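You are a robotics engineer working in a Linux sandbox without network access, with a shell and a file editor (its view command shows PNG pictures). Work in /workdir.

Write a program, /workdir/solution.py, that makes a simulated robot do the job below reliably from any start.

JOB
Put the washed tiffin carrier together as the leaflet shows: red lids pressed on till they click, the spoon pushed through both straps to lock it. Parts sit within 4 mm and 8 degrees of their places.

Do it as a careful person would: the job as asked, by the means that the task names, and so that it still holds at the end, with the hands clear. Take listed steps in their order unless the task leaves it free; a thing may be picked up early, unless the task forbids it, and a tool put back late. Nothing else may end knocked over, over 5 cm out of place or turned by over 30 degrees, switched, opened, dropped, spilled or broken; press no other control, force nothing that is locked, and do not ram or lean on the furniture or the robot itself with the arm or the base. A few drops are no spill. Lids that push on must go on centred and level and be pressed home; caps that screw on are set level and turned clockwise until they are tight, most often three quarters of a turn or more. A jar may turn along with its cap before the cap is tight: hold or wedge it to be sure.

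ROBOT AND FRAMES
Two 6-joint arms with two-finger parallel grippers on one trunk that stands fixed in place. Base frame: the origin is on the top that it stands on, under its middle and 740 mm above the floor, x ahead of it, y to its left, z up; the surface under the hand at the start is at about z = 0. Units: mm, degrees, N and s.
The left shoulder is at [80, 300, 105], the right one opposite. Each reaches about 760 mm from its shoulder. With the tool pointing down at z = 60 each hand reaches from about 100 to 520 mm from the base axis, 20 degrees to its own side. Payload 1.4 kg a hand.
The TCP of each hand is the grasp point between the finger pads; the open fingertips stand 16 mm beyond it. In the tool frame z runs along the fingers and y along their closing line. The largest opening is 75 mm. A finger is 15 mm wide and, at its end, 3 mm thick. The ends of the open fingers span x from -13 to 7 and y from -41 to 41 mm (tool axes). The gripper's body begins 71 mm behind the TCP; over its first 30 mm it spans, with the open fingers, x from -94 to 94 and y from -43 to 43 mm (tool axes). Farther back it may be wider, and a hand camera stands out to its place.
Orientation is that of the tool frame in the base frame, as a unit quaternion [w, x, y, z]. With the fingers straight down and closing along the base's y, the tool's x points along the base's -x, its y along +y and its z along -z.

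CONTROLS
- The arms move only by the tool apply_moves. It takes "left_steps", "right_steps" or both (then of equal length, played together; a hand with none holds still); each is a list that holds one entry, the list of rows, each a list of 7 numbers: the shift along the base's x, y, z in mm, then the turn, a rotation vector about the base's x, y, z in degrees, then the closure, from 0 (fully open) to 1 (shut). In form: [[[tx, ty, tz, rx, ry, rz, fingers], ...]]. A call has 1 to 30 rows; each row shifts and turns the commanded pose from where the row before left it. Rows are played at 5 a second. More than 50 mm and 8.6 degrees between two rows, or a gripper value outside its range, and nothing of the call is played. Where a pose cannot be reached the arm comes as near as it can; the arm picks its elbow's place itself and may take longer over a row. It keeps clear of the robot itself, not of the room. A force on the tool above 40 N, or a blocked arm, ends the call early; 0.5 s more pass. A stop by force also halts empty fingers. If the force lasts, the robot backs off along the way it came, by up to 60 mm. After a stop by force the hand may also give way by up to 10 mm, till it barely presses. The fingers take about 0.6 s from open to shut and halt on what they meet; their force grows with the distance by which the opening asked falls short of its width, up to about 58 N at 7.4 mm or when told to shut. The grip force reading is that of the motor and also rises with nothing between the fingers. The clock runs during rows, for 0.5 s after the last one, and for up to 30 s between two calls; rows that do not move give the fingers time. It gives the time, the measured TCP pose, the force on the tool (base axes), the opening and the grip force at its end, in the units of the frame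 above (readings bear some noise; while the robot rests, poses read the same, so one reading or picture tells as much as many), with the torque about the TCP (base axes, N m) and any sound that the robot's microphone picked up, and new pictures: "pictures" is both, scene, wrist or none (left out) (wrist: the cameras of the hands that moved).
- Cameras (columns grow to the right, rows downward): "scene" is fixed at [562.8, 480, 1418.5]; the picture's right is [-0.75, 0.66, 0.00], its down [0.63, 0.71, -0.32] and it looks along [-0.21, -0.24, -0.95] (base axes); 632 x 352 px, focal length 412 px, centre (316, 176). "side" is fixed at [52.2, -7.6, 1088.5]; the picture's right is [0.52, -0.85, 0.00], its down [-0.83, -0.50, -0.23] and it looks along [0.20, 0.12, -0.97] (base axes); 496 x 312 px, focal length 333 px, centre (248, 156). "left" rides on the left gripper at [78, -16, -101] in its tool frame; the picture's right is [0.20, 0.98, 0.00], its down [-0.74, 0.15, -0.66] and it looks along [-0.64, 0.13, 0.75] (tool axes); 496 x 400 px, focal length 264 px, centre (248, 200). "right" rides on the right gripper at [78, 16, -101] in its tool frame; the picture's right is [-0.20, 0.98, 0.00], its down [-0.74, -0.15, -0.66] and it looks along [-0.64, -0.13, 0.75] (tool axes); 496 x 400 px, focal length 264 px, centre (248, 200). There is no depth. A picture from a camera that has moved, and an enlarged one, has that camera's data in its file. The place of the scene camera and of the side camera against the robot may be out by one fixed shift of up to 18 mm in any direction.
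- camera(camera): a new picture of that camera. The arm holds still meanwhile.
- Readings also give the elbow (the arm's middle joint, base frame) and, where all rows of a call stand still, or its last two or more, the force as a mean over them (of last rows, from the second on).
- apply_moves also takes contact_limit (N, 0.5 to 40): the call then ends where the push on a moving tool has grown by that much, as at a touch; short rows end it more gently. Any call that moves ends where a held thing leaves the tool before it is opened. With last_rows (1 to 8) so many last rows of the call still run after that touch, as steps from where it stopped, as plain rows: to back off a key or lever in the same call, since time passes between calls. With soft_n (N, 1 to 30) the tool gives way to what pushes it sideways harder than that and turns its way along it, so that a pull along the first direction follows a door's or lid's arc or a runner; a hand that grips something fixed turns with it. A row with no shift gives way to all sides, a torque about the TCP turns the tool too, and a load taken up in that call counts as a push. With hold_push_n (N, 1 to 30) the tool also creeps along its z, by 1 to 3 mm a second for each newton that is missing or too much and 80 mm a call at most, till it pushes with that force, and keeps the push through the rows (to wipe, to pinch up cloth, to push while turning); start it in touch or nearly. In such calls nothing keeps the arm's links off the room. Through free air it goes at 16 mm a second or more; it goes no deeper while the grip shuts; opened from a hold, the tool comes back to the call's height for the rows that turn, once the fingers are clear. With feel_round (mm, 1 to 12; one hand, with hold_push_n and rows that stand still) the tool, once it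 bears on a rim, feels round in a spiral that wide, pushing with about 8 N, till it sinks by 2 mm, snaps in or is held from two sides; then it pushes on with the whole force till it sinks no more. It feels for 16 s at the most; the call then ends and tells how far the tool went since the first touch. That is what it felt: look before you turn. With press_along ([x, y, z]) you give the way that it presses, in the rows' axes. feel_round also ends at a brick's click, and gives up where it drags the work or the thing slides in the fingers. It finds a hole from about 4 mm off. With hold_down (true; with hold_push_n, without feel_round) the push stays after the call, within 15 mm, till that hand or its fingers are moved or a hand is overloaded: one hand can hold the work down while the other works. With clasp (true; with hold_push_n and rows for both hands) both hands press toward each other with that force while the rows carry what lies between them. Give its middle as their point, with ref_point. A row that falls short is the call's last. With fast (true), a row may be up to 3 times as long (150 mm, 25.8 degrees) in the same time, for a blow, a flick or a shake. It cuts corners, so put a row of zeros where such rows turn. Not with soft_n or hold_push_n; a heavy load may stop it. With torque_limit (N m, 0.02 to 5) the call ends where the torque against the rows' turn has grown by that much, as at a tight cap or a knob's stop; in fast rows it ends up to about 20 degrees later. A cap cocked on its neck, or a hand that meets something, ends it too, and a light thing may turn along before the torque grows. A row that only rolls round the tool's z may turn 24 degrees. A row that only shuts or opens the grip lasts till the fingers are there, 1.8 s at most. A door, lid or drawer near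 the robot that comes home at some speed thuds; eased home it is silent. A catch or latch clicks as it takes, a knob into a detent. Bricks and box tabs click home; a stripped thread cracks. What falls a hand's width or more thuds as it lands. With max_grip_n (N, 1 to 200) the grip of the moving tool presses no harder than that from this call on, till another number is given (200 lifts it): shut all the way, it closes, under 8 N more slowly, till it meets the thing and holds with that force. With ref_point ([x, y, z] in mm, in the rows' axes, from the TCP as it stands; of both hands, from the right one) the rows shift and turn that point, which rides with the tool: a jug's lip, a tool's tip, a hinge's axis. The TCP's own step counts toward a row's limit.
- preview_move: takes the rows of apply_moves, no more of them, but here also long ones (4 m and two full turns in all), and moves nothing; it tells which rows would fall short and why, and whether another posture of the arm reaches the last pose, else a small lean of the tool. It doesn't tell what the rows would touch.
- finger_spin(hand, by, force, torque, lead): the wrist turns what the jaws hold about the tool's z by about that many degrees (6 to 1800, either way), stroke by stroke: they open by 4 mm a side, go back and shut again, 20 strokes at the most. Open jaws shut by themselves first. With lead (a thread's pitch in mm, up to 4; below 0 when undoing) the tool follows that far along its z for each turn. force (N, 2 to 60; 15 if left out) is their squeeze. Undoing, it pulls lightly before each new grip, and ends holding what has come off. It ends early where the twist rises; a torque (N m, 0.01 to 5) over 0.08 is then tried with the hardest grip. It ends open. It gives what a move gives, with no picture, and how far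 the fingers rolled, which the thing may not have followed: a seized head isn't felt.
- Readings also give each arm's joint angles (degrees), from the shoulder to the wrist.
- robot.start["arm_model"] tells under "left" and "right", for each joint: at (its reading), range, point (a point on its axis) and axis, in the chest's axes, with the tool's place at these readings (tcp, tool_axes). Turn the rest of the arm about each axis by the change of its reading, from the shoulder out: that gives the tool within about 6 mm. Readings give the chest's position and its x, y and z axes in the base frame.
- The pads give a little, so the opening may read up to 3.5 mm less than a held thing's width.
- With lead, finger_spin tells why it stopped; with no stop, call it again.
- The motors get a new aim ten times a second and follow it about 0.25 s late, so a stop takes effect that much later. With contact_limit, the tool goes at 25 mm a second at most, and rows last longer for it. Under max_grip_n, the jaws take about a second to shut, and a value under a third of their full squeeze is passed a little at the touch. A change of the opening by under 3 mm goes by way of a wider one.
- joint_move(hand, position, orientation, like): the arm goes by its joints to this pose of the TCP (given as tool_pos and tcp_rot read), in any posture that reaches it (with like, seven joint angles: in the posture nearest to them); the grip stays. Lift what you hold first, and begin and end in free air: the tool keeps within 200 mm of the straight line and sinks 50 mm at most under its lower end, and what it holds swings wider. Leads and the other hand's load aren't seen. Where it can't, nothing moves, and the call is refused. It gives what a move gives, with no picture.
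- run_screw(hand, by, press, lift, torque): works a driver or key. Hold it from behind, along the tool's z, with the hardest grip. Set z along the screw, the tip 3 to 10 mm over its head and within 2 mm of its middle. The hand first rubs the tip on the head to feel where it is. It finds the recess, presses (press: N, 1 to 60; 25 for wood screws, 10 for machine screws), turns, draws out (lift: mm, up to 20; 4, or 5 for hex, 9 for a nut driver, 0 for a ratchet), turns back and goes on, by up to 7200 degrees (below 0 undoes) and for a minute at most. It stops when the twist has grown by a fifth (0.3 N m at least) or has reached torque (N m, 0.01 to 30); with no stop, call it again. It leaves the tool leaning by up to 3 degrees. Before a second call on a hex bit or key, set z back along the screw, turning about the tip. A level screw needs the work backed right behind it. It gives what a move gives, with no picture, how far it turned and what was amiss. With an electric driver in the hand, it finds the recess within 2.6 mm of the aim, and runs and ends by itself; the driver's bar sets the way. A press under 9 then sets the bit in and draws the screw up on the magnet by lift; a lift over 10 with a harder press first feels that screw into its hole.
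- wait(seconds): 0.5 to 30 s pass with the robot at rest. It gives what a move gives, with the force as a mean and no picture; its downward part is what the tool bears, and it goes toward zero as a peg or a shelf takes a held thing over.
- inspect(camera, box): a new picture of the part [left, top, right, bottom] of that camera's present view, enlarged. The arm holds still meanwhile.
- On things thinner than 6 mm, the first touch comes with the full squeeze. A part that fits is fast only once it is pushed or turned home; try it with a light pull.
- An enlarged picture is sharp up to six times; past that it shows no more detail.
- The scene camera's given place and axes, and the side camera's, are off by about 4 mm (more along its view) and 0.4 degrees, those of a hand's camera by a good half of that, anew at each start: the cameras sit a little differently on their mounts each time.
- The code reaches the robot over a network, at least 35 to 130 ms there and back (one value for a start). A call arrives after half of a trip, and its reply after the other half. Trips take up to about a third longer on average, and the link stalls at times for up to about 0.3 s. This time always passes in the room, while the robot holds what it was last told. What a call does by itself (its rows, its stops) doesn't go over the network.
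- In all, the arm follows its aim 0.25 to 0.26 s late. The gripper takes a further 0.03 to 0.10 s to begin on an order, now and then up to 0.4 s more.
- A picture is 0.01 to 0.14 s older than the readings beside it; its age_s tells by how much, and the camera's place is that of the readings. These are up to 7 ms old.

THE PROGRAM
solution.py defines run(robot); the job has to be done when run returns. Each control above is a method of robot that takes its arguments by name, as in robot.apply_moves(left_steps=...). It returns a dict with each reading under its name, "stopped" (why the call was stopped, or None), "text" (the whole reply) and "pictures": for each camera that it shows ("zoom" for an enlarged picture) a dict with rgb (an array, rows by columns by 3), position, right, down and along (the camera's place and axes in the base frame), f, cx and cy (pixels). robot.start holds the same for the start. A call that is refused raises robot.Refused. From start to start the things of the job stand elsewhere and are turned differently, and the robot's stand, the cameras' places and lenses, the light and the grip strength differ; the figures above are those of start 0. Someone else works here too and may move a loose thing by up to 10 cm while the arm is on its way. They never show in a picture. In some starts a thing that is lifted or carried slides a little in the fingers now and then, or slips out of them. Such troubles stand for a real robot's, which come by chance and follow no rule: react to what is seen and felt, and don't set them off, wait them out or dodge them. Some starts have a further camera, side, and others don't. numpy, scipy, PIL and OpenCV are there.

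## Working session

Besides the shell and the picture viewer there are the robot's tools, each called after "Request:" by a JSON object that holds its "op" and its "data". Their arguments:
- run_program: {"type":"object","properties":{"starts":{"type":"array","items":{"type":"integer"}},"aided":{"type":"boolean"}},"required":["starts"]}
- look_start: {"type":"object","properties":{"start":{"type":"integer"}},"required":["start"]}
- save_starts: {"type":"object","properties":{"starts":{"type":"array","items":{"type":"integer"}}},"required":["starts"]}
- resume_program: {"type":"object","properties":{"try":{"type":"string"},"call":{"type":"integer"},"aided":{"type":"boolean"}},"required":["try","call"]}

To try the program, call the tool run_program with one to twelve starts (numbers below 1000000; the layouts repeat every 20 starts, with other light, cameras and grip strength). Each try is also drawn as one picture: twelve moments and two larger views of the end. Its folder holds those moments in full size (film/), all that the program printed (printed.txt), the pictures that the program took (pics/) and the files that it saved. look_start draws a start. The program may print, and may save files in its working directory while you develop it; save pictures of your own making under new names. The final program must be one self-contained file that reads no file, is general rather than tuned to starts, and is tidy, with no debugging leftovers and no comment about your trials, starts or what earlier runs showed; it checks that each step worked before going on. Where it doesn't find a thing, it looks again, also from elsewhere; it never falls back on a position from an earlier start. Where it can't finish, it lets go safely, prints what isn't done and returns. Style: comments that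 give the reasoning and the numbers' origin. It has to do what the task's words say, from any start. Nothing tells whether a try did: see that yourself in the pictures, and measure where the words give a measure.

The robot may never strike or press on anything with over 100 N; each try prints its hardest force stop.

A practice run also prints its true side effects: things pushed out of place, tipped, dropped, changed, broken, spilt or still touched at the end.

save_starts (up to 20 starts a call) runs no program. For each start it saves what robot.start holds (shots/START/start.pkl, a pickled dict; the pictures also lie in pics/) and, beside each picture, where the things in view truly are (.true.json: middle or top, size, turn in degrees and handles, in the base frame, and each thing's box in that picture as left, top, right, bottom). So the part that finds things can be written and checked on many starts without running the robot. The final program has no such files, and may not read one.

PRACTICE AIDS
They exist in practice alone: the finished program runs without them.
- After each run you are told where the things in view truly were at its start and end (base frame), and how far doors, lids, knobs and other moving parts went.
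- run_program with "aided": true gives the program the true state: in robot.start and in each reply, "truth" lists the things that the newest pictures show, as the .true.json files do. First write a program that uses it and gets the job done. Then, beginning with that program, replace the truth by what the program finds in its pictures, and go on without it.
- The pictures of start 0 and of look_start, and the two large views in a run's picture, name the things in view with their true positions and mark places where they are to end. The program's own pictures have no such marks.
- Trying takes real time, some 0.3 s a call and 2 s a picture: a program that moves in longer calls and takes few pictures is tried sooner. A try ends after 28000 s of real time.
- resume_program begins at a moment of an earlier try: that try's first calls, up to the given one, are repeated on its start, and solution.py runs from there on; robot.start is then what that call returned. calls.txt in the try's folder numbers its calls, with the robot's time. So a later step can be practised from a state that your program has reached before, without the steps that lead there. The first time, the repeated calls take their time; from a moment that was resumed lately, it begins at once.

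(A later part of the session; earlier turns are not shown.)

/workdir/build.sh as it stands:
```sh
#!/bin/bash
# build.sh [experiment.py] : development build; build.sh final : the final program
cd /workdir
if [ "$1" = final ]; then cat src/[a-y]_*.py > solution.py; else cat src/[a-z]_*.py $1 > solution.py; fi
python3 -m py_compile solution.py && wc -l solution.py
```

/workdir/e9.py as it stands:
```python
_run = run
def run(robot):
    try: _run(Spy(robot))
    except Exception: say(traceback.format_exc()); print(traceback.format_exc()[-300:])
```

```bash
cd /workdir
(python3 mock.py 0 4 3 > tmp/m1.txt 2>&1 &  python3 mock.py 7 12 5 > tmp/m2.txt 2>&1; wait); cat tmp/m1.txt tmp/m2.txt | grep -v watch
```

```text
   move long divider right 0.0 [170. 120.   0.] 0.0 0
   move short divider right 0.0 [150. 100.   0.] 0.0 0
   move pot right 0.0 [190. 100.   0.] 0.0 0
   move pot right 0.0 [190. 100.   0.] 0.0 0
   move red lid left 0.0 [350. -40.   4.] 0.0 0
   move red lid right 0.0 [350. -40.   4.] 0.0 0
0 DONE calls 940 pics 220 robot s 1193 cpu 46
   move pot left 0.0 [150.  60.   0.] 0.0 0
   move spoon right 0.0 [ 212.14 -131.3    11.  ] 130.0 0
4 DONE calls 812 pics 198 robot s 1049 cpu 51
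   move frame left 0.3 [230. 160.   0.] 30.0 13
   move long divider right 0.0 [330. -80.   4.] 0.0 0
   move pot right 0.0 [350.   0.   4.] 0.0 0
3 DONE calls 849 pics 200 robot s 1103 cpu 70
   move red lid right 0.3 [210. 160.   4.] 0.0 0
   move spoon right 0.0 [ 212.14 -131.3    11.  ] 130.0 0
7 DONE calls 823 pics 197 robot s 1069 cpu 46
   move long divider right 0.0 [190. 120.   0.] 0.0 0
   move short divider right 0.0 [190. 120.   0.] 0.0 0
   move red lid right 0.0 [350. -20.   4.] 0.0 0
   move red lid right 0.0 [350. -20.   4.] 0.0 0
   move handle right 0.0 [390. -40.   4.] 0.0 0
   move spoon right 0.0 [292.14  21.7   11.  ] 130.0 1
12 DONE calls 922 pics 220 robot s 1197 cpu 50
   move frame right 0.3 [290. 140.   0.] 90.0 3
   move pot right 0.0 [350. -20.   4.] 0.0 0
   move long divider right 0.0 [370. -40.   4.] 0.0 0
   move short divider right 0.0 [370. -60.   4.] 0.0 0
   move pot right 0.0 [350. -20.   4.] 0.0 0
   move pot right 0.0 [350. -20.   4.] 0.0 0
5 DONE calls 946 pics 223 robot s 1218 cpu 61
```

```bash
cd /workdir && ./build.sh e9.py && df -h /workdir | tail -1
```

```text
2866 solution.py
/dev/vda        252G  5.3G   76G   7% /
```

Request:
{"op": "run_program", "data": {"starts": [70,71,72,73,74,75,76,77,78,79]}}

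```text
start 70: the program ran to its end; ended at 1631 s after 1309 calls; force stops 0; side effects: none; picture: runs/032_start70/film.png
truly, at the start (base frame, mm): tiffin frame middle [350.0, 150.0, 92.0], turned -90.0 degrees; two-well tin middle [290.0, 330.0, 28.0], turned -50.0 degrees; pickle pot middle [366.0, -134.0, 19.0], turned -12.0 degrees; pickle pot middle [204.0, 133.0, 15.0], turned -44.0 degrees; two-well tin middle [290.0, 490.0, 28.0], turned -50.0 degrees; pickle pot middle [62.0, -159.0, 15.0], turned 35.0 degrees; pickle pot middle [295.0, -219.0, 19.0], turned -90.0 degrees; deep grooved tin middle [450.0, 330.0, 33.0], turned -50.0 degrees; long divider middle [495.0, -180.0, 18.0], turned -90.0 degrees; short divider middle [445.0, -180.0, 18.0], turned -90.0 degrees; flat inner lid middle [468.0, -25.0, 11.0], turned -90.0 degrees; black-knobbed lid middle [450.0, 490.0, 15.0], turned -90.0 degrees; carrying handle middle [340.0, -287.0, 32.0], turned 0.0 degrees; locking spoon middle [235.0, -90.0, 14.0], turned -90.0 degrees; pickle pot lid middle [648.0, -118.0, 5.0], turned -14.0 degrees; pickle pot lid middle [314.0, -6.0, 9.0], turned -163.0 degrees
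truly, at the end (base frame, mm): tiffin frame middle [351.0, 159.0, 92.0], turned -90.0 degrees; two-well tin middle [352.0, 157.0, 124.0], turned -89.0 degrees; pickle pot middle [322.0, 156.0, 23.0], turned -66.0 degrees; pickle pot middle [382.0, 157.0, 23.0], turned -49.0 degrees; two-well tin middle [351.0, 158.0, 28.0], turned -89.0 degrees; pickle pot middle [323.0, 156.0, 119.0], turned 4.0 degrees; pickle pot middle [382.0, 157.0, 119.0], turned 0.0 degrees; deep grooved tin middle [351.0, 158.0, 76.0], turned -89.0 degrees; flat inner lid middle [353.0, 157.0, 87.0], turned -119.0 degrees; black-knobbed lid middle [353.0, 156.0, 152.0], turned -144.0 degrees; carrying handle middle [351.0, 159.0, 191.0], turned 91.0 degrees; locking spoon middle [351.0, 146.0, 167.0], turned -90.0 degrees; pickle pot lid middle [382.0, 157.0, 132.0], turned 53.0 degrees; pickle pot lid middle [382.0, 157.0, 36.0], turned -180.0 degrees; pickle pot lid middle [322.0, 156.0, 36.0], turned -177.0 degrees; pickle pot lid middle [323.0, 156.0, 132.0], turned -158.0 degrees
The tiffin carrier is put together and locked.

start 71: the program ran to its end; ended at 1660 s after 1321 calls; force stops 0; side effects: none; picture: runs/032_start71/film.png
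truly, at the start (base frame, mm): tiffin frame middle [350.0, 150.0, 92.0], turned -90.0 degrees; two-well tin middle [290.0, 330.0, 28.0], turned -50.0 degrees; pickle pot middle [249.0, 142.0, 15.0], turned 167.0 degrees; pickle pot middle [472.0, 118.0, 15.0], turned 68.0 degrees; two-well tin middle [290.0, 490.0, 28.0], turned -50.0 degrees; pickle pot middle [377.0, -125.0, 19.0], turned 94.0 degrees; pickle pot middle [304.0, -267.0, 19.0], turned -162.0 degrees; deep grooved tin middle [450.0, 330.0, 33.0], turned -50.0 degrees; long divider middle [495.0, -180.0, 18.0], turned -90.0 degrees; short divider middle [445.0, -180.0, 18.0], turned -90.0 degrees; flat inner lid middle [468.0, -25.0, 11.0], turned -90.0 degrees; black-knobbed lid middle [450.0, 490.0, 15.0], turned -90.0 degrees; carrying handle middle [307.0, -385.0, 28.0], turned 168.0 degrees; locking spoon middle [235.0, -90.0, 14.0], turned -90.0 degrees; pickle pot lid middle [134.0, 33.0, 5.0], turned 82.0 degrees; pickle pot lid middle [297.0, -51.0, 9.0], turned 176.0 degrees
truly, at the end (base frame, mm): tiffin frame middle [352.0, 150.0, 92.0], turned -91.0 degrees; two-well tin middle [353.0, 150.0, 124.0], turned -91.0 degrees; pickle pot middle [384.0, 149.0, 119.0], turned 161.0 degrees; pickle pot middle [323.0, 150.0, 23.0], turned 0.0 degrees; two-well tin middle [353.0, 150.0, 28.0], turned -92.0 degrees; pickle pot middle [383.0, 149.0, 23.0], turned 99.0 degrees; pickle pot middle [324.0, 149.0, 118.0], turned -158.0 degrees; deep grooved tin middle [353.0, 149.0, 76.0], turned -92.0 degrees; long divider middle [354.0, 149.0, 66.0], turned 88.0 degrees; short divider middle [353.0, 149.0, 66.0], turned 178.0 degrees; flat inner lid middle [354.0, 149.0, 87.0], turned -74.0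 degrees; black-knobbed lid middle [352.0, 149.0, 152.0], turned -146.0 degrees; carrying handle middle [351.0, 152.0, 191.0], turned -92.0 degrees; locking spoon middle [351.0, 136.0, 167.0], turned -91.0 degrees; pickle pot lid middle [383.0, 149.0, 36.0], turned 134.0 degrees; pickle pot lid middle [323.0, 150.0, 36.0], turned -37.0 degrees
The tiffin carrier is put together and locked.

start 72: the program ran to its end; ended at 1889 s after 1605 calls; force stops 0; side effects: none; picture: runs/032_start72/film.png
truly, at the start (base frame, mm): tiffin frame middle [392.0, 146.0, 92.0], turned -180.0 degrees; two-well tin middle [290.0, 330.0, 28.0], turned -50.0 degrees; pickle pot middle [83.0, -89.0, 15.0], turned 23.0 degrees; pickle pot middle [158.0, -221.0, 15.0], turned 171.0 degrees; two-well tin middle [290.0, 490.0, 28.0], turned -50.0 degrees; pickle pot middle [243.0, -288.0, 19.0], turned 18.0 degrees; pickle pot middle [376.0, -190.0, 19.0], turned -107.0 degrees; deep grooved tin middle [450.0, 330.0, 33.0], turned -50.0 degrees; long divider middle [495.0, -180.0, 18.0], turned -90.0 degrees; short divider middle [445.0, -180.0, 18.0], turned -90.0 degrees; flat inner lid middle [468.0, -25.0, 11.0], turned -90.0 degrees; black-knobbed lid middle [450.0, 490.0, 15.0], turned -90.0 degrees; carrying handle middle [369.0, -364.0, 28.0], turned -11.0 degrees; locking spoon middle [235.0, -90.0, 14.0], turned -90.0 degrees; pickle pot lid middle [120.0, 123.0, 5.0], turned 32.0 degrees; pickle pot lid middle [308.0, -61.0, 9.0], turned 67.0 degrees
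truly, at the end (base frame, mm): tiffin frame middle [292.0, 152.0, 92.0], turned -90.0 degrees; two-well tin middle [293.0, 152.0, 124.0], turned -90.0 degrees; pickle pot middle [322.0, 150.0, 23.0], turned -174.0 degrees; pickle pot middle [264.0, 151.0, 23.0], turned 166.0 degrees; two-well tin middle [293.0, 151.0, 28.0], turned -90.0 degrees; pickle pot middle [264.0, 153.0, 119.0], turned 12.0 degrees; pickle pot middle [323.0, 151.0, 118.0], turned -41.0 degrees; deep grooved tin middle [292.0, 152.0, 76.0], turned -90.0 degrees; long divider middle [293.0, 152.0, 66.0], turned 90.0 degrees; short divider middle [293.0, 151.0, 66.0], turned 180.0 degrees; flat inner lid middle [294.0, 152.0, 87.0], turned -84.0 degrees; black-knobbed lid middle [292.0, 151.0, 152.0], turned -157.0 degrees; carrying handle middle [292.0, 153.0, 191.0], turned 90.0 degrees; locking spoon middle [291.0, 141.0, 167.0], turned -90.0 degrees; pickle pot lid middle [322.0, 150.0, 36.0], turned 38.0 degrees; pickle pot lid middle [264.0, 151.0, 36.0], turned -179.0 degrees
The tiffin carrier is put together and locked.

start 73: the program ran to its end; ended at 1589 s after 1314 calls; force stops 0; side effects: none; picture: runs/032_start73/film.png
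truly, at the start (base frame, mm): tiffin frame middle [350.0, 150.0, 92.0], turned -90.0 degrees; two-well tin middle [290.0, 330.0, 28.0], turned -50.0 degrees; pickle pot middle [318.0, -228.0, 19.0], turned 66.0 degrees; pickle pot middle [456.0, -279.0, 19.0], turned -14.0 degrees; two-well tin middle [290.0, 490.0, 28.0], turned -50.0 degrees; pickle pot middle [102.0, -139.0, 15.0], turned -89.0 degrees; pickle pot middle [294.0, -368.0, 15.0], turned -177.0 degrees; deep grooved tin middle [450.0, 330.0, 33.0], turned -50.0 degrees; long divider middle [495.0, -180.0, 18.0], turned -90.0 degrees; short divider middle [445.0, -180.0, 18.0], turned -90.0 degrees; flat inner lid middle [468.0, -25.0, 11.0], turned -90.0 degrees; black-knobbed lid middle [450.0, 490.0, 15.0], turned -90.0 degrees; carrying handle middle [340.0, -287.0, 32.0], turned 0.0 degrees; locking spoon middle [235.0, -90.0, 14.0], turned -90.0 degrees; pickle pot lid middle [337.0, -80.0, 9.0], turned 46.0 degrees; pickle pot lid middle [599.0, -136.0, 5.0], turned 174.0 degrees
truly, at the end (base frame, mm): tiffin frame middle [350.0, 150.0, 92.0], turned -90.0 degrees; two-well tin middle [352.0, 149.0, 124.0], turned -90.0 degrees; pickle pot middle [322.0, 148.0, 23.0], turned 60.0 degrees; pickle pot middle [322.0, 148.0, 119.0], turned -8.0 degrees; two-well tin middle [351.0, 149.0, 28.0], turned -90.0 degrees; pickle pot middle [381.0, 148.0, 23.0], turned 50.0 degrees; deep grooved tin middle [351.0, 149.0, 76.0], turned -89.0 degrees; long divider middle [352.0, 148.0, 66.0], turned 90.0 degrees; short divider middle [352.0, 148.0, 66.0], turned -180.0 degrees; flat inner lid middle [352.0, 148.0, 87.0], turned -23.0 degrees; black-knobbed lid middle [351.0, 148.0, 152.0], turned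 -144.0 degrees; carrying handle middle [351.0, 151.0, 191.0], turned 90.0 degrees; locking spoon middle [350.0, 142.0, 168.0], turned -90.0 degrees; pickle pot lid middle [381.0, 148.0, 132.0], turned 112.0 degrees; pickle pot lid middle [322.0, 148.0, 132.0], turned 13.0 degrees; pickle pot lid middle [381.0, 148.0, 36.0], turned 36.0 degrees
The tiffin carrier is put together and locked.

start 74: the program ran to its end; ended at 1732 s after 1406 calls; force stops 0; side effects: none; picture: runs/032_start74/film.png
truly, at the start (base frame, mm): tiffin frame middle [337.0, 147.0, 92.0], turned -93.0 degrees; two-well tin middle [290.0, 330.0, 28.0], turned -50.0 degrees; pickle pot middle [475.0, 155.0, 15.0], turned -89.0 degrees; pickle pot middle [337.0, -274.0, 19.0], turned -160.0 degrees; two-well tin middle [290.0, 490.0, 28.0], turned -50.0 degrees; pickle pot middle [575.0, -196.0, 15.0], turned -145.0 degrees; pickle pot middle [258.0, -271.0, 19.0], turned -55.0 degrees; deep grooved tin middle [450.0, 330.0, 33.0], turned -50.0 degrees; long divider middle [495.0, -180.0, 18.0], turned -90.0 degrees; short divider middle [445.0, -180.0, 18.0], turned -90.0 degrees; flat inner lid middle [468.0, -25.0, 11.0], turned -90.0 degrees; black-knobbed lid middle [450.0, 490.0, 15.0], turned -90.0 degrees; carrying handle middle [144.0, -80.0, 28.0], turned 61.0 degrees; locking spoon middle [235.0, -90.0, 14.0], turned -90.0 degrees; pickle pot lid middle [102.0, 125.0, 5.0], turned 166.0 degrees; pickle pot lid middle [360.0, -144.0, 9.0], turned 118.0 degrees
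truly, at the end (base frame, mm): tiffin frame middle [338.0, 146.0, 92.0], turned -92.0 degrees; two-well tin middle [339.0, 145.0, 124.0], turned -92.0 degrees; pickle pot middle [369.0, 143.0, 23.0], turned -96.0 degrees; pickle pot middle [310.0, 146.0, 23.0], turned 179.0 degrees; two-well tin middle [339.0, 145.0, 28.0], turned -92.0 degrees; pickle pot middle [310.0, 146.0, 118.0], turned -139.0 degrees; pickle pot middle [369.0, 144.0, 119.0], turned 34.0 degrees; deep grooved tin middle [339.0, 145.0, 76.0], turned -92.0 degrees; long divider middle [339.0, 146.0, 66.0], turned 88.0 degrees; short divider middle [340.0, 145.0, 66.0], turned 178.0 degrees; flat inner lid middle [341.0, 145.0, 87.0], turned -49.0 degrees; black-knobbed lid middle [340.0, 145.0, 152.0], turned -146.0 degrees; carrying handle middle [338.0, 147.0, 191.0], turned 88.0 degrees; locking spoon middle [339.0, 133.0, 167.0], turned -92.0 degrees; pickle pot lid middle [310.0, 146.0, 36.0], turned 145.0 degrees; pickle pot lid middle [310.0, 146.0, 132.0], turned 84.0 degrees
The tiffin carrier is put together and locked.

start 75: the program ran to its end; ended at 1834 s after 1497 calls; force stops 0; side effects: none; picture: runs/032_start75/film.png
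truly, at the start (base frame, mm): tiffin frame middle [350.0, 150.0, 92.0], turned -90.0 degrees; two-well tin middle [290.0, 330.0, 28.0], turned -50.0 degrees; pickle pot middle [253.0, 88.0, 15.0], turned 92.0 degrees; pickle pot middle [466.0, 138.0, 15.0], turned 67.0 degrees; two-well tin middle [290.0, 490.0, 28.0], turned -50.0 degrees; pickle pot middle [306.0, -159.0, 19.0], turned 179.0 degrees; pickle pot middle [138.0, 85.0, 15.0], turned 51.0 degrees; deep grooved tin middle [450.0, 330.0, 33.0], turned -50.0 degrees; long divider middle [495.0, -180.0, 18.0], turned -90.0 degrees; short divider middle [445.0, -180.0, 18.0], turned -90.0 degrees; flat inner lid middle [468.0, -25.0, 11.0], turned -90.0 degrees; black-knobbed lid middle [450.0, 490.0, 15.0], turned -90.0 degrees; carrying handle middle [286.0, -265.0, 32.0], turned -160.0 degrees; locking spoon middle [235.0, -90.0, 14.0], turned -90.0 degrees; pickle pot lid middle [134.0, 204.0, 5.0], turned 47.0 degrees; pickle pot lid middle [613.0, -150.0, 5.0], turned -39.0 degrees
truly, at the end (base frame, mm): tiffin frame middle [353.0, 150.0, 92.0], turned -92.0 degrees; two-well tin middle [354.0, 148.0, 124.0], turned -91.0 degrees; pickle pot middle [323.0, 151.0, 23.0], turned -154.0 degrees; two-well tin middle [353.0, 150.0, 28.0], turned -91.0 degrees; pickle pot middle [384.0, 148.0, 23.0], turned -69.0 degrees; pickle pot middle [384.0, 147.0, 119.0], turned -173.0 degrees; deep grooved tin middle [354.0, 148.0, 76.0], turned -92.0 degrees; long divider middle [355.0, 148.0, 66.0], turned -92.0 degrees; short divider middle [354.0, 148.0, 66.0], turned 179.0 degrees; flat inner lid middle [355.0, 148.0, 87.0], turned -49.0 degrees; black-knobbed lid middle [355.0, 147.0, 152.0], turned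 -146.0 degrees; carrying handle middle [352.0, 152.0, 191.0], turned -92.0 degrees; locking spoon middle [351.0, 138.0, 167.0], turned -92.0 degrees; pickle pot lid middle [323.0, 151.0, 36.0], turned 52.0 degrees; pickle pot lid middle [384.0, 147.0, 132.0], turned 64.0 degrees; pickle pot lid middle [384.0, 148.0, 36.0], turned 11.0 degrees
The tiffin carrier is put together and locked.

start 76: the program ran to its end; ended at 1589 s after 1254 calls; force stops 0; side effects: none; picture: runs/032_start76/film.png
truly, at the start (base frame, mm): tiffin frame middle [300.0, 0.0, 92.0], turned -90.0 degrees; two-well tin middle [240.0, 180.0, 28.0], turned -50.0 degrees; pickle pot middle [12.0, -161.0, 15.0], turned -106.0 degrees; pickle pot middle [615.0, -311.0, 15.0], turned -67.0 degrees; two-well tin middle [215.0, 368.0, 29.0], turned 84.0 degrees; pickle pot middle [246.0, -329.0, 19.0], turned 64.0 degrees; pickle pot middle [347.0, -302.0, 19.0], turned 173.0 degrees; deep grooved tin middle [400.0, 180.0, 33.0], turned -50.0 degrees; long divider middle [445.0, -330.0, 18.0], turned -90.0 degrees; short divider middle [395.0, -330.0, 18.0], turned -90.0 degrees; flat inner lid middle [418.0, -175.0, 11.0], turned -90.0 degrees; black-knobbed lid middle [400.0, 340.0, 15.0], turned -90.0 degrees; carrying handle middle [290.0, -437.0, 32.0], turned 0.0 degrees; locking spoon middle [185.0, -240.0, 14.0], turned -90.0 degrees; pickle pot lid middle [429.0, -51.0, 5.0], turned 165.0 degrees; pickle pot lid middle [441.0, 41.0, 5.0], turned -2.0 degrees
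truly, at the end (base frame, mm): tiffin frame middle [273.0, -22.0, 92.0], turned -91.0 degrees; two-well tin middle [274.0, -22.0, 28.0], turned -90.0 degrees; pickle pot middle [304.0, -24.0, 119.0], turned 6.0 degrees; pickle pot middle [245.0, -24.0, 119.0], turned -62.0 degrees; two-well tin middle [274.0, -23.0, 124.0], turned -91.0 degrees; pickle pot middle [245.0, -22.0, 23.0], turned 46.0 degrees; pickle pot middle [304.0, -24.0, 23.0], turned 178.0 degrees; deep grooved tin middle [275.0, -24.0, 76.0], turned -90.0 degrees; long divider middle [275.0, -24.0, 66.0], turned -90.0 degrees; short divider middle [274.0, -24.0, 66.0], turned -180.0 degrees; flat inner lid middle [276.0, -25.0, 87.0], turned -47.0 degrees; black-knobbed lid middle [274.0, -24.0, 152.0], turned -157.0 degrees; carrying handle middle [272.0, -23.0, 191.0], turned 89.0 degrees; locking spoon middle [273.0, -9.0, 167.0], turned 90.0 degrees; pickle pot lid middle [304.0, -24.0, 36.0], turned -130.0 degrees; pickle pot lid middle [245.0, -23.0, 132.0], turned -45.0 degrees
The tiffin carrier is put together and locked.

start 77: the program ran to its end; ended at 1471 s after 1109 calls; force stops 0; side effects: none; picture: runs/032_start77/film.png
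truly, at the start (base frame, mm): tiffin frame middle [300.0, 0.0, 92.0], turned -90.0 degrees; two-well tin middle [240.0, 180.0, 28.0], turned -50.0 degrees; pickle pot middle [307.0, -127.0, 19.0], turned -90.0 degrees; pickle pot middle [100.0, -29.0, 15.0], turned 98.0 degrees; two-well tin middle [236.0, 358.0, 28.0], turned 176.0 degrees; pickle pot middle [197.0, -380.0, 19.0], turned -2.0 degrees; pickle pot middle [-37.0, -191.0, 15.0], turned 170.0 degrees; deep grooved tin middle [400.0, 180.0, 33.0], turned -50.0 degrees; long divider middle [445.0, -330.0, 18.0], turned -90.0 degrees; short divider middle [395.0, -330.0, 18.0], turned -90.0 degrees; flat inner lid middle [418.0, -175.0, 11.0], turned -90.0 degrees; black-knobbed lid middle [400.0, 340.0, 15.0], turned -90.0 degrees; carrying handle middle [392.0, -432.0, 32.0], turned 172.0 degrees; locking spoon middle [185.0, -240.0, 14.0], turned -90.0 degrees; pickle pot lid middle [-20.0, -107.0, 5.0], turned 31.0 degrees; pickle pot lid middle [272.0, -210.0, 9.0], turned -44.0 degrees
truly, at the end (base frame, mm): tiffin frame middle [300.0, 0.0, 92.0], turned -91.0 degrees; two-well tin middle [300.0, 1.0, 28.0], turned -91.0 degrees; pickle pot middle [330.0, 2.0, 23.0], turned -168.0 degrees; pickle pot middle [271.0, 2.0, 23.0], turned 80.0 degrees; two-well tin middle [300.0, 1.0, 124.0], turned 90.0 degrees; pickle pot middle [329.0, 2.0, 119.0], turned -35.0 degrees; pickle pot middle [272.0, 1.0, 118.0], turned -14.0 degrees; deep grooved tin middle [301.0, 1.0, 76.0], turned -91.0 degrees; long divider middle [301.0, 2.0, 66.0], turned -91.0 degrees; short divider middle [300.0, 1.0, 66.0], turned 179.0 degrees; flat inner lid middle [302.0, 1.0, 87.0], turned -180.0 degrees; black-knobbed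 lid middle [300.0, 0.0, 152.0], turned -145.0 degrees; carrying handle middle [299.0, 0.0, 191.0], turned -90.0 degrees; locking spoon middle [299.0, -13.0, 167.0], turned -92.0 degrees; pickle pot lid middle [330.0, 2.0, 36.0], turned -47.0 degrees; pickle pot lid middle [271.0, 2.0, 36.0], turned -157.0 degrees
The tiffin carrier is put together and locked.

start 78: the program ran to its end; ended at 1545 s after 1266 calls; force stops 0; side effects: none; picture: runs/032_start78/film.png
truly, at the start (base frame, mm): tiffin frame middle [350.0, 150.0, 92.0], turned -90.0 degrees; two-well tin middle [290.0, 330.0, 28.0], turned -50.0 degrees; pickle pot middle [92.0, 95.0, 15.0], turned -108.0 degrees; pickle pot middle [45.0, -101.0, 15.0], turned 11.0 degrees; two-well tin middle [290.0, 490.0, 28.0], turned -50.0 degrees; pickle pot middle [117.0, -33.0, 15.0], turned -163.0 degrees; pickle pot middle [367.0, -394.0, 15.0], turned -77.0 degrees; deep grooved tin middle [450.0, 330.0, 33.0], turned -50.0 degrees; long divider middle [495.0, -180.0, 18.0], turned -90.0 degrees; short divider middle [445.0, -180.0, 18.0], turned -90.0 degrees; flat inner lid middle [468.0, -25.0, 11.0], turned -90.0 degrees; black-knobbed lid middle [450.0, 490.0, 15.0], turned -90.0 degrees; carrying handle middle [340.0, -287.0, 32.0], turned 0.0 degrees; locking spoon middle [235.0, -90.0, 14.0], turned -90.0 degrees; pickle pot lid middle [306.0, -49.0, 9.0], turned -153.0 degrees; pickle pot lid middle [300.0, -176.0, 9.0], turned -171.0 degrees
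truly, at the end (base frame, mm): tiffin frame middle [351.0, 150.0, 92.0], turned -90.0 degrees; two-well tin middle [352.0, 149.0, 124.0], turned -90.0 degrees; pickle pot middle [383.0, 148.0, 119.0], turned 43.0 degrees; pickle pot middle [382.0, 148.0, 23.0], turned -174.0 degrees; two-well tin middle [352.0, 149.0, 28.0], turned -90.0 degrees; pickle pot middle [322.0, 149.0, 23.0], turned -160.0 degrees; pickle pot middle [323.0, 148.0, 118.0], turned 73.0 degrees; deep grooved tin middle [352.0, 149.0, 76.0], turned -90.0 degrees; flat inner lid middle [354.0, 149.0, 87.0], turned -59.0 degrees; black-knobbed lid middle [353.0, 149.0, 152.0], turned -144.0 degrees; carrying handle middle [351.0, 151.0, 191.0], turned 90.0 degrees; locking spoon middle [349.0, 137.0, 167.0], turned -90.0 degrees; pickle pot lid middle [322.0, 149.0, 36.0], turned -137.0 degrees; pickle pot lid middle [382.0, 148.0, 36.0], turned -166.0 degrees; pickle pot lid middle [322.0, 148.0, 132.0], turned 45.0 degrees; pickle pot lid middle [382.0, 148.0, 132.0], turned -12.0 degrees
The tiffin carrier is put together and locked.

start 79: the program ran to its end; ended at 1460 s after 1192 calls; force stops 0; side effects: none; picture: runs/032_start79/film.png
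truly, at the start (base frame, mm): tiffin frame middle [300.0, 0.0, 92.0], turned -90.0 degrees; two-well tin middle [240.0, 180.0, 28.0], turned -50.0 degrees; pickle pot middle [130.0, -162.0, 15.0], turned 180.0 degrees; pickle pot middle [267.0, -139.0, 19.0], turned 32.0 degrees; two-well tin middle [240.0, 340.0, 28.0], turned -50.0 degrees; pickle pot middle [344.0, -381.0, 19.0], turned 77.0 degrees; pickle pot middle [251.0, -428.0, 19.0], turned 177.0 degrees; deep grooved tin middle [400.0, 180.0, 33.0], turned -50.0 degrees; long divider middle [445.0, -330.0, 18.0], turned -90.0 degrees; short divider middle [395.0, -330.0, 18.0], turned -90.0 degrees; flat inner lid middle [378.0, -186.0, 11.0], turned -167.0 degrees; black-knobbed lid middle [400.0, 340.0, 15.0], turned -90.0 degrees; carrying handle middle [234.0, -522.0, 28.0], turned 9.0 degrees; locking spoon middle [185.0, -240.0, 14.0], turned -90.0 degrees; pickle pot lid middle [449.0, -441.0, 9.0], turned -153.0 degrees; pickle pot lid middle [549.0, -306.0, 5.0], turned 96.0 degrees
truly, at the end (base frame, mm): tiffin frame middle [300.0, -9.0, 92.0], turned -90.0 degrees; two-well tin middle [300.0, -10.0, 28.0], turned -90.0 degrees; pickle pot middle [271.0, -11.0, 119.0], turned -175.0 degrees; pickle pot middle [270.0, -10.0, 23.0], turned 100.0 degrees; two-well tin middle [299.0, -9.0, 124.0], turned -90.0 degrees; pickle pot middle [329.0, -9.0, 118.0], turned 73.0 degrees; pickle pot middle [329.0, -8.0, 23.0], turned 172.0 degrees; deep grooved tin middle [300.0, -10.0, 76.0], turned -90.0 degrees; long divider middle [300.0, -9.0, 66.0], turned -89.0 degrees; short divider middle [300.0, -10.0, 66.0], turned -180.0 degrees; flat inner lid middle [301.0, -9.0, 87.0], turned 115.0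 degrees; black-knobbed lid middle [300.0, -10.0, 152.0], turned 179.0 degrees; carrying handle middle [300.0, -9.0, 191.0], turned 89.0 degrees; locking spoon middle [300.0, 5.0, 167.0], turned 91.0 degrees; pickle pot lid middle [271.0, -11.0, 132.0], turned -156.0 degrees; pickle pot lid middle [329.0, -8.0, 36.0], turned 31.0 degrees
The tiffin carrier is put together and locked.
```

```bash
cd /workdir; grep -E "TROUBLE|reply" runs/032*/log.txt | grep -v "'heard': 'snap'" | cut -c1-220
```

```text
runs/032_start70/log.txt:[152 214s]   reply {'left hand out of reach, approached as far as the arm can': 'row 5 (row 5: the arm would meet the other arm; short by 5.0 mm and 0.0 degrees)'}
runs/032_start70/log.txt:[152 214s] TROUBLE the left arm was stopped on its way: left hand out of reach, approached as far as the arm can
runs/032_start70/log.txt:[154 216s]   reply {'left hand out of reach, approached as far as the arm can': 'row 1 (row 1: the arm would meet the other arm; short by 5.0 mm and 1.0 degrees)'}
runs/032_start70/log.txt:[1222 1530s] TROUBLE the spoon sticks on its way in
runs/032_start71/log.txt:[923 1173s]   reply {'right hand out of reach, approached as far as the arm can': 'row 2 (row 2: the arm would meet the other arm; short by 6.0 mm and 0.0 degrees)'}
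runs/032_start71/log.txt:[923 1173s] TROUBLE the fingers met something on their way to the red lid
runs/032_start71/log.txt:[1027 1306s]   reply {'right hand out of reach, approached as far as the arm can': 'row 2 (row 2: the arm would meet the other arm; short by 6.0 mm and 0.0 degrees)'}
runs/032_start71/log.txt:[1027 1306s] TROUBLE the fingers met something on their way to the red lid
runs/032_start72/log.txt:[1406 1661s] TROUBLE the spoon sticks on its way in
runs/032_start72/log.txt:[1469 1736s] TROUBLE the spoon sticks on its way in
runs/032_start74/log.txt:[1177 1472s] TROUBLE the knobbed lid isn't where it was
runs/032_start75/log.txt:[458 615s] TROUBLE the long divider has slid too far in the hand
runs/032_start75/log.txt:[466 628s] TROUBLE the long divider sits badly in the hand
runs/032_start76/log.txt:[1047 1338s] TROUBLE the spoon sticks on its way in
runs/032_start76/log.txt:[1096 1396s] TROUBLE the spoon sticks on its way in
runs/032_start76/log.txt:[1166 1487s] TROUBLE the spoon sticks on its way in
runs/032_start77/log.txt:[640 884s]   reply {'left hand out of reach, approached as far as the arm can': 'row 24 (row 24: the arm would meet the other arm; short by 11.0 mm and 0.0 degrees)'}
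runs/032_start77/log.txt:[640 884s] TROUBLE the left arm was stopped on its way: left hand out of reach, approached as far as the arm can
runs/032_start77/log.txt:[642 886s]   reply {'left hand out of reach, approached as far as the arm can': 'row 3 (row 3: the arm would meet the other arm; short by 7.0 mm and 0.0 degrees)'}
runs/032_start78/log.txt:[958 1189s] TROUBLE the red lid isn't where it was
runs/032_start79/log.txt:[975 1204s] TROUBLE the right hand doesn't get to where it is sent
runs/032_start79/log.txt:[1108 1360s] TROUBLE the spoon sticks on its way in
```

```bash
cd /workdir; tail -n 50 runs/032_start73/log.txt | cut -c1-220; cat runs/032_start73/printed.txt | tail -20
```

```text
[1282 1549s]   see 1282 frame: OK 0.83/1/296 [-0.1 -0.1 -0.  -0.   0.   0. ] sd [0.4 0.2 0.2]
[1283 1549s]   see 1283 knobbed lid: OK 0.81/1/206 0.80/1/206 [ 0.   0.   0.1 -0.  -0.1 -0. ] sd [0.1 0.2 0.1]
[1283 1549s]   see 1283 handle: OK 0.81/0/308 0.80/0/306 [ 0.1 -0.  -0.1  0.   0.  -0. ] sd [0.1 0.2 0.1]
[1283 1549s]   see 1283 frame: OK 0.77/1/174 [-0.   0.1 -0.1  0.  -0.   0. ] sd [0.1 0.3 0.1]
[1283 1549s]   see 1283 spoon: OK 0.84/9/189 [ 6.  -0.  -0.   0.   0.1 -0. ] sd [2.1 0.2 0.3]
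[1283 1549s]    slid [-6.92  0.14  4.26  0.62 -2.8  -0.45]
[1284 1551s]     glide r z=169.9 miss [0.4 1.6 0.7] 0.3 F [-5. -5. -5.] 
[1285 1552s]     glide r z=169.9 miss [-0.6  1.  -0.3] 0.3 F [-5. -5. -6.] 
[1286 1553s]     glide r z=169.9 miss [-1.3 -0.2 -0. ] 0.2 F [-5. -5. -4.] 
[1287 1554s]     glide r z=169.9 miss [-1.1 -0.2 -0.2] 0.2 F [ 1. -0.  1.] 
[1288 1554s]     glide r z=169.9 miss [-1.1 -0.2 -0.1] 0.2 F [1. 0. 2.] 
[1289 1555s]     glide r z=169.9 miss [-1.1 -0.2 -0.1] 0.2 F [ 1.  0. -0.] 
[1290 1556s]     glide r z=169.9 miss [ 0.2 -0.2 -0.6] 0.2 F [-6. -5. -4.] 
[1291 1557s]     glide r z=169.9 miss [ 0.5 -0.3 -0.6] 0.4 F [-2. -3. -1.] 
[1292 1557s]     glide r z=169.9 miss [ 0.1  0.6 -0.3] 0.1 F [-4. -5. -3.] 
[1293 1558s]     glide r z=169.9 miss [0.7 0.2 0.8] 0.3 F [2. 0. 2.] 
[1295 1559s]   see 1295 spoon: NO 0.36/2/136 [-0.6  0.   0.2 -0.   0.  -0. ] sd [0.6 0.1 0.3]
[1295 1559s]   see 1295 handle: OK 0.76/1/191 0.77/1/184 [ 0.4  0.6  0.3  0.1 -0.  -0.1] sd [0.7 0.8 0.6]
[1295 1559s]   see 1295 knobbed lid: OK 0.74/18/73 [-1.3  0.2  0.6 -0.2  0.   0.1] sd [0.5 0.5 0.3]
[1295 1559s]   see 1295 frame: OK 0.80/6/311 [-1.2 -0.5 -0.1 -0.2  0.1  0.1] sd [0.6 0.4 0.2]
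[1296 1559s]   see 1296 knobbed lid: OK 0.79/1/207 0.80/1/204 [-0.1 -0.2  0.1 -0.  -0.2  0.1] sd [1.1 0.9 1. ]
[1296 1559s]   see 1296 handle: OK 0.82/2/308 0.82/2/307 [ 0.2 -0.3 -0.1  0.1 -0.2 -0.1] sd [0.4 0.6 0.2]
[1296 1559s]   see 1296 frame: OK 0.71/1/166 [-0.   0.4 -0.   0.1 -0.   0.1] sd [0.4 0.7 0.2]
[1296 1559s]   see 1296 spoon: OK 0.76/5/190 [-0.3 -0.1  0.5  0.1 -0.2  0.1] sd [2.1 0.5 0.4]
[1296 1559s]    enter 22.900000000000002 0 False [18.89  0.76  0.03  0.24] [18.89 -0.17  0.74  0.03  0.01  0.24]
[1297 1562s]     glide r z=169.9 miss [ 0.9 -0.9 -0. ] 0.5 F [-6. -6. -5.] 
[1299 1563s]   see 1299 spoon: NO 0.37/3/125 [-0.6 -0.1  0.2 -0.   0.1 -0.1] sd [0.7 0.1 0.4]
[1299 1563s]   see 1299 handle: OK 0.73/1/188 0.75/1/183 [ 0.1  0.  -0.4  0.   0.1  0.1] sd [0.5 0.4 0.4]
[1299 1563s]   see 1299 knobbed lid: OK 0.65/3/100 [ 0.4 -0.2 -0.1  0.1 -0.1 -0. ] sd [0.4 0.4 0.2]
[1299 1563s]   see 1299 frame: OK 0.88/1/289 [-0.4  0.2 -0.1  0.   0.1 -0. ] sd [0.5 0.3 0.2]
[1300 1563s]   see 1300 knobbed lid: OK 0.82/2/202 0.81/1/201 [ 0.2  0.2  0.2  0.1 -0.   0. ] sd [0.1 0.5 0.1]
[1300 1563s]   see 1300 handle: OK 0.83/1/318 0.83/0/318 [-0.  -0.   0.1  0.  -0.  -0. ] sd [0.2 0.4 0.1]
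[1300 1563s]   see 1300 frame: OK 0.76/1/166 [-0.   0.   0.1  0.  -0.  -0. ] sd [0.2 0.5 0.1]
[1300 1563s]   see 1300 spoon: OK 0.75/4/188 [-0.4  0.   0.1 -0.  -0.3  0. ] sd [0.6 0.4 0.4]
[1301 1566s]     glide r z=169.9 miss [ 0.9 -0.2 -0.4] 0.2 F [-6. -5. -5.] 
[1303 1567s]   see 1303 spoon: NO 0.45/1/120 [-0.4 -0.1 -0.1  0.  -0.1 -0. ] sd [0.5 0.1 0.4]
[1303 1567s]   see 1303 handle: OK 0.70/1/185 0.72/1/185 [ 0.1 -0.2  0.2  0.   0.1 -0. ] sd [0.5 0.4 0.4]
[1303 1567s]   see 1303 knobbed lid: OK 0.62/1/109 [ 0.2 -0.2 -0.1  0.1 -0.   0. ] sd [0.4 0.3 0.2]
[1303 1567s]   see 1303 frame: OK 0.82/1/261 [-0.2  0.1 -0.1  0.   0.  -0. ] sd [0.5 0.3 0.2]
[1304 1567s]   see 1304 knobbed lid: OK 0.81/2/203 0.82/1/203 [ 0.1  0.1  0.2  0.1 -0.   0. ] sd [0.1 0.4 0.1]
[1304 1567s]   see 1304 handle: OK 0.81/0/317 0.82/0/316 [ 0.  -0.1  0.1  0.  -0.  -0. ] sd [0.2 0.3 0.1]
[1304 1567s]   see 1304 frame: OK 0.77/1/167 [ 0.   0.1  0.   0.  -0.1 -0. ] sd [0.2 0.4 0.1]
[1304 1567s]   see 1304 spoon: OK 0.75/2/185 [-0.  -0.   0.1  0.  -0.2  0. ] sd [0.4 0.3 0.4]
[1308 1577s]     glide r z=209.1 miss [-3.  -1.9 -1.8] 1.0 F [-5. -5. -5.] 
[1310 1578s]   see 1310 spoon: NO 0.57/9/155 [-2.1  0.5  1.4  0.  -0.3  0.1] sd [1.  1.  0.7]
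[1313 1584s]   see 1313 handle: OK 0.79/3/341 0.79/3/341 [ 0.  -0.4  0.9 -0.2 -0.7  0.1] sd [1.6 1.6 1.6]
[1313 1584s]   see 1313 knobbed lid: OK 0.82/5/183 [-0.2 -0.4  0.1  0.1 -0.4 -0.2] sd [0.4 0.9 0.3]
[1313 1584s]   see 1313 frame: OK 0.62/2/157 [-0.3  0.5 -0.1  0.1  0.1  0.2] sd [0.5 1.  0.3]
[1313 1584s]   see 1313 spoon: OK 0.76/7/203 [-1.2  0.3  0.4  0.1 -0.1  1.9] sd [0.8 0.9 0.5]
[1313 1584s]    after True [-1.07  0.43  0.14  1.82]
The tiffin carrier is put together and locked.
```

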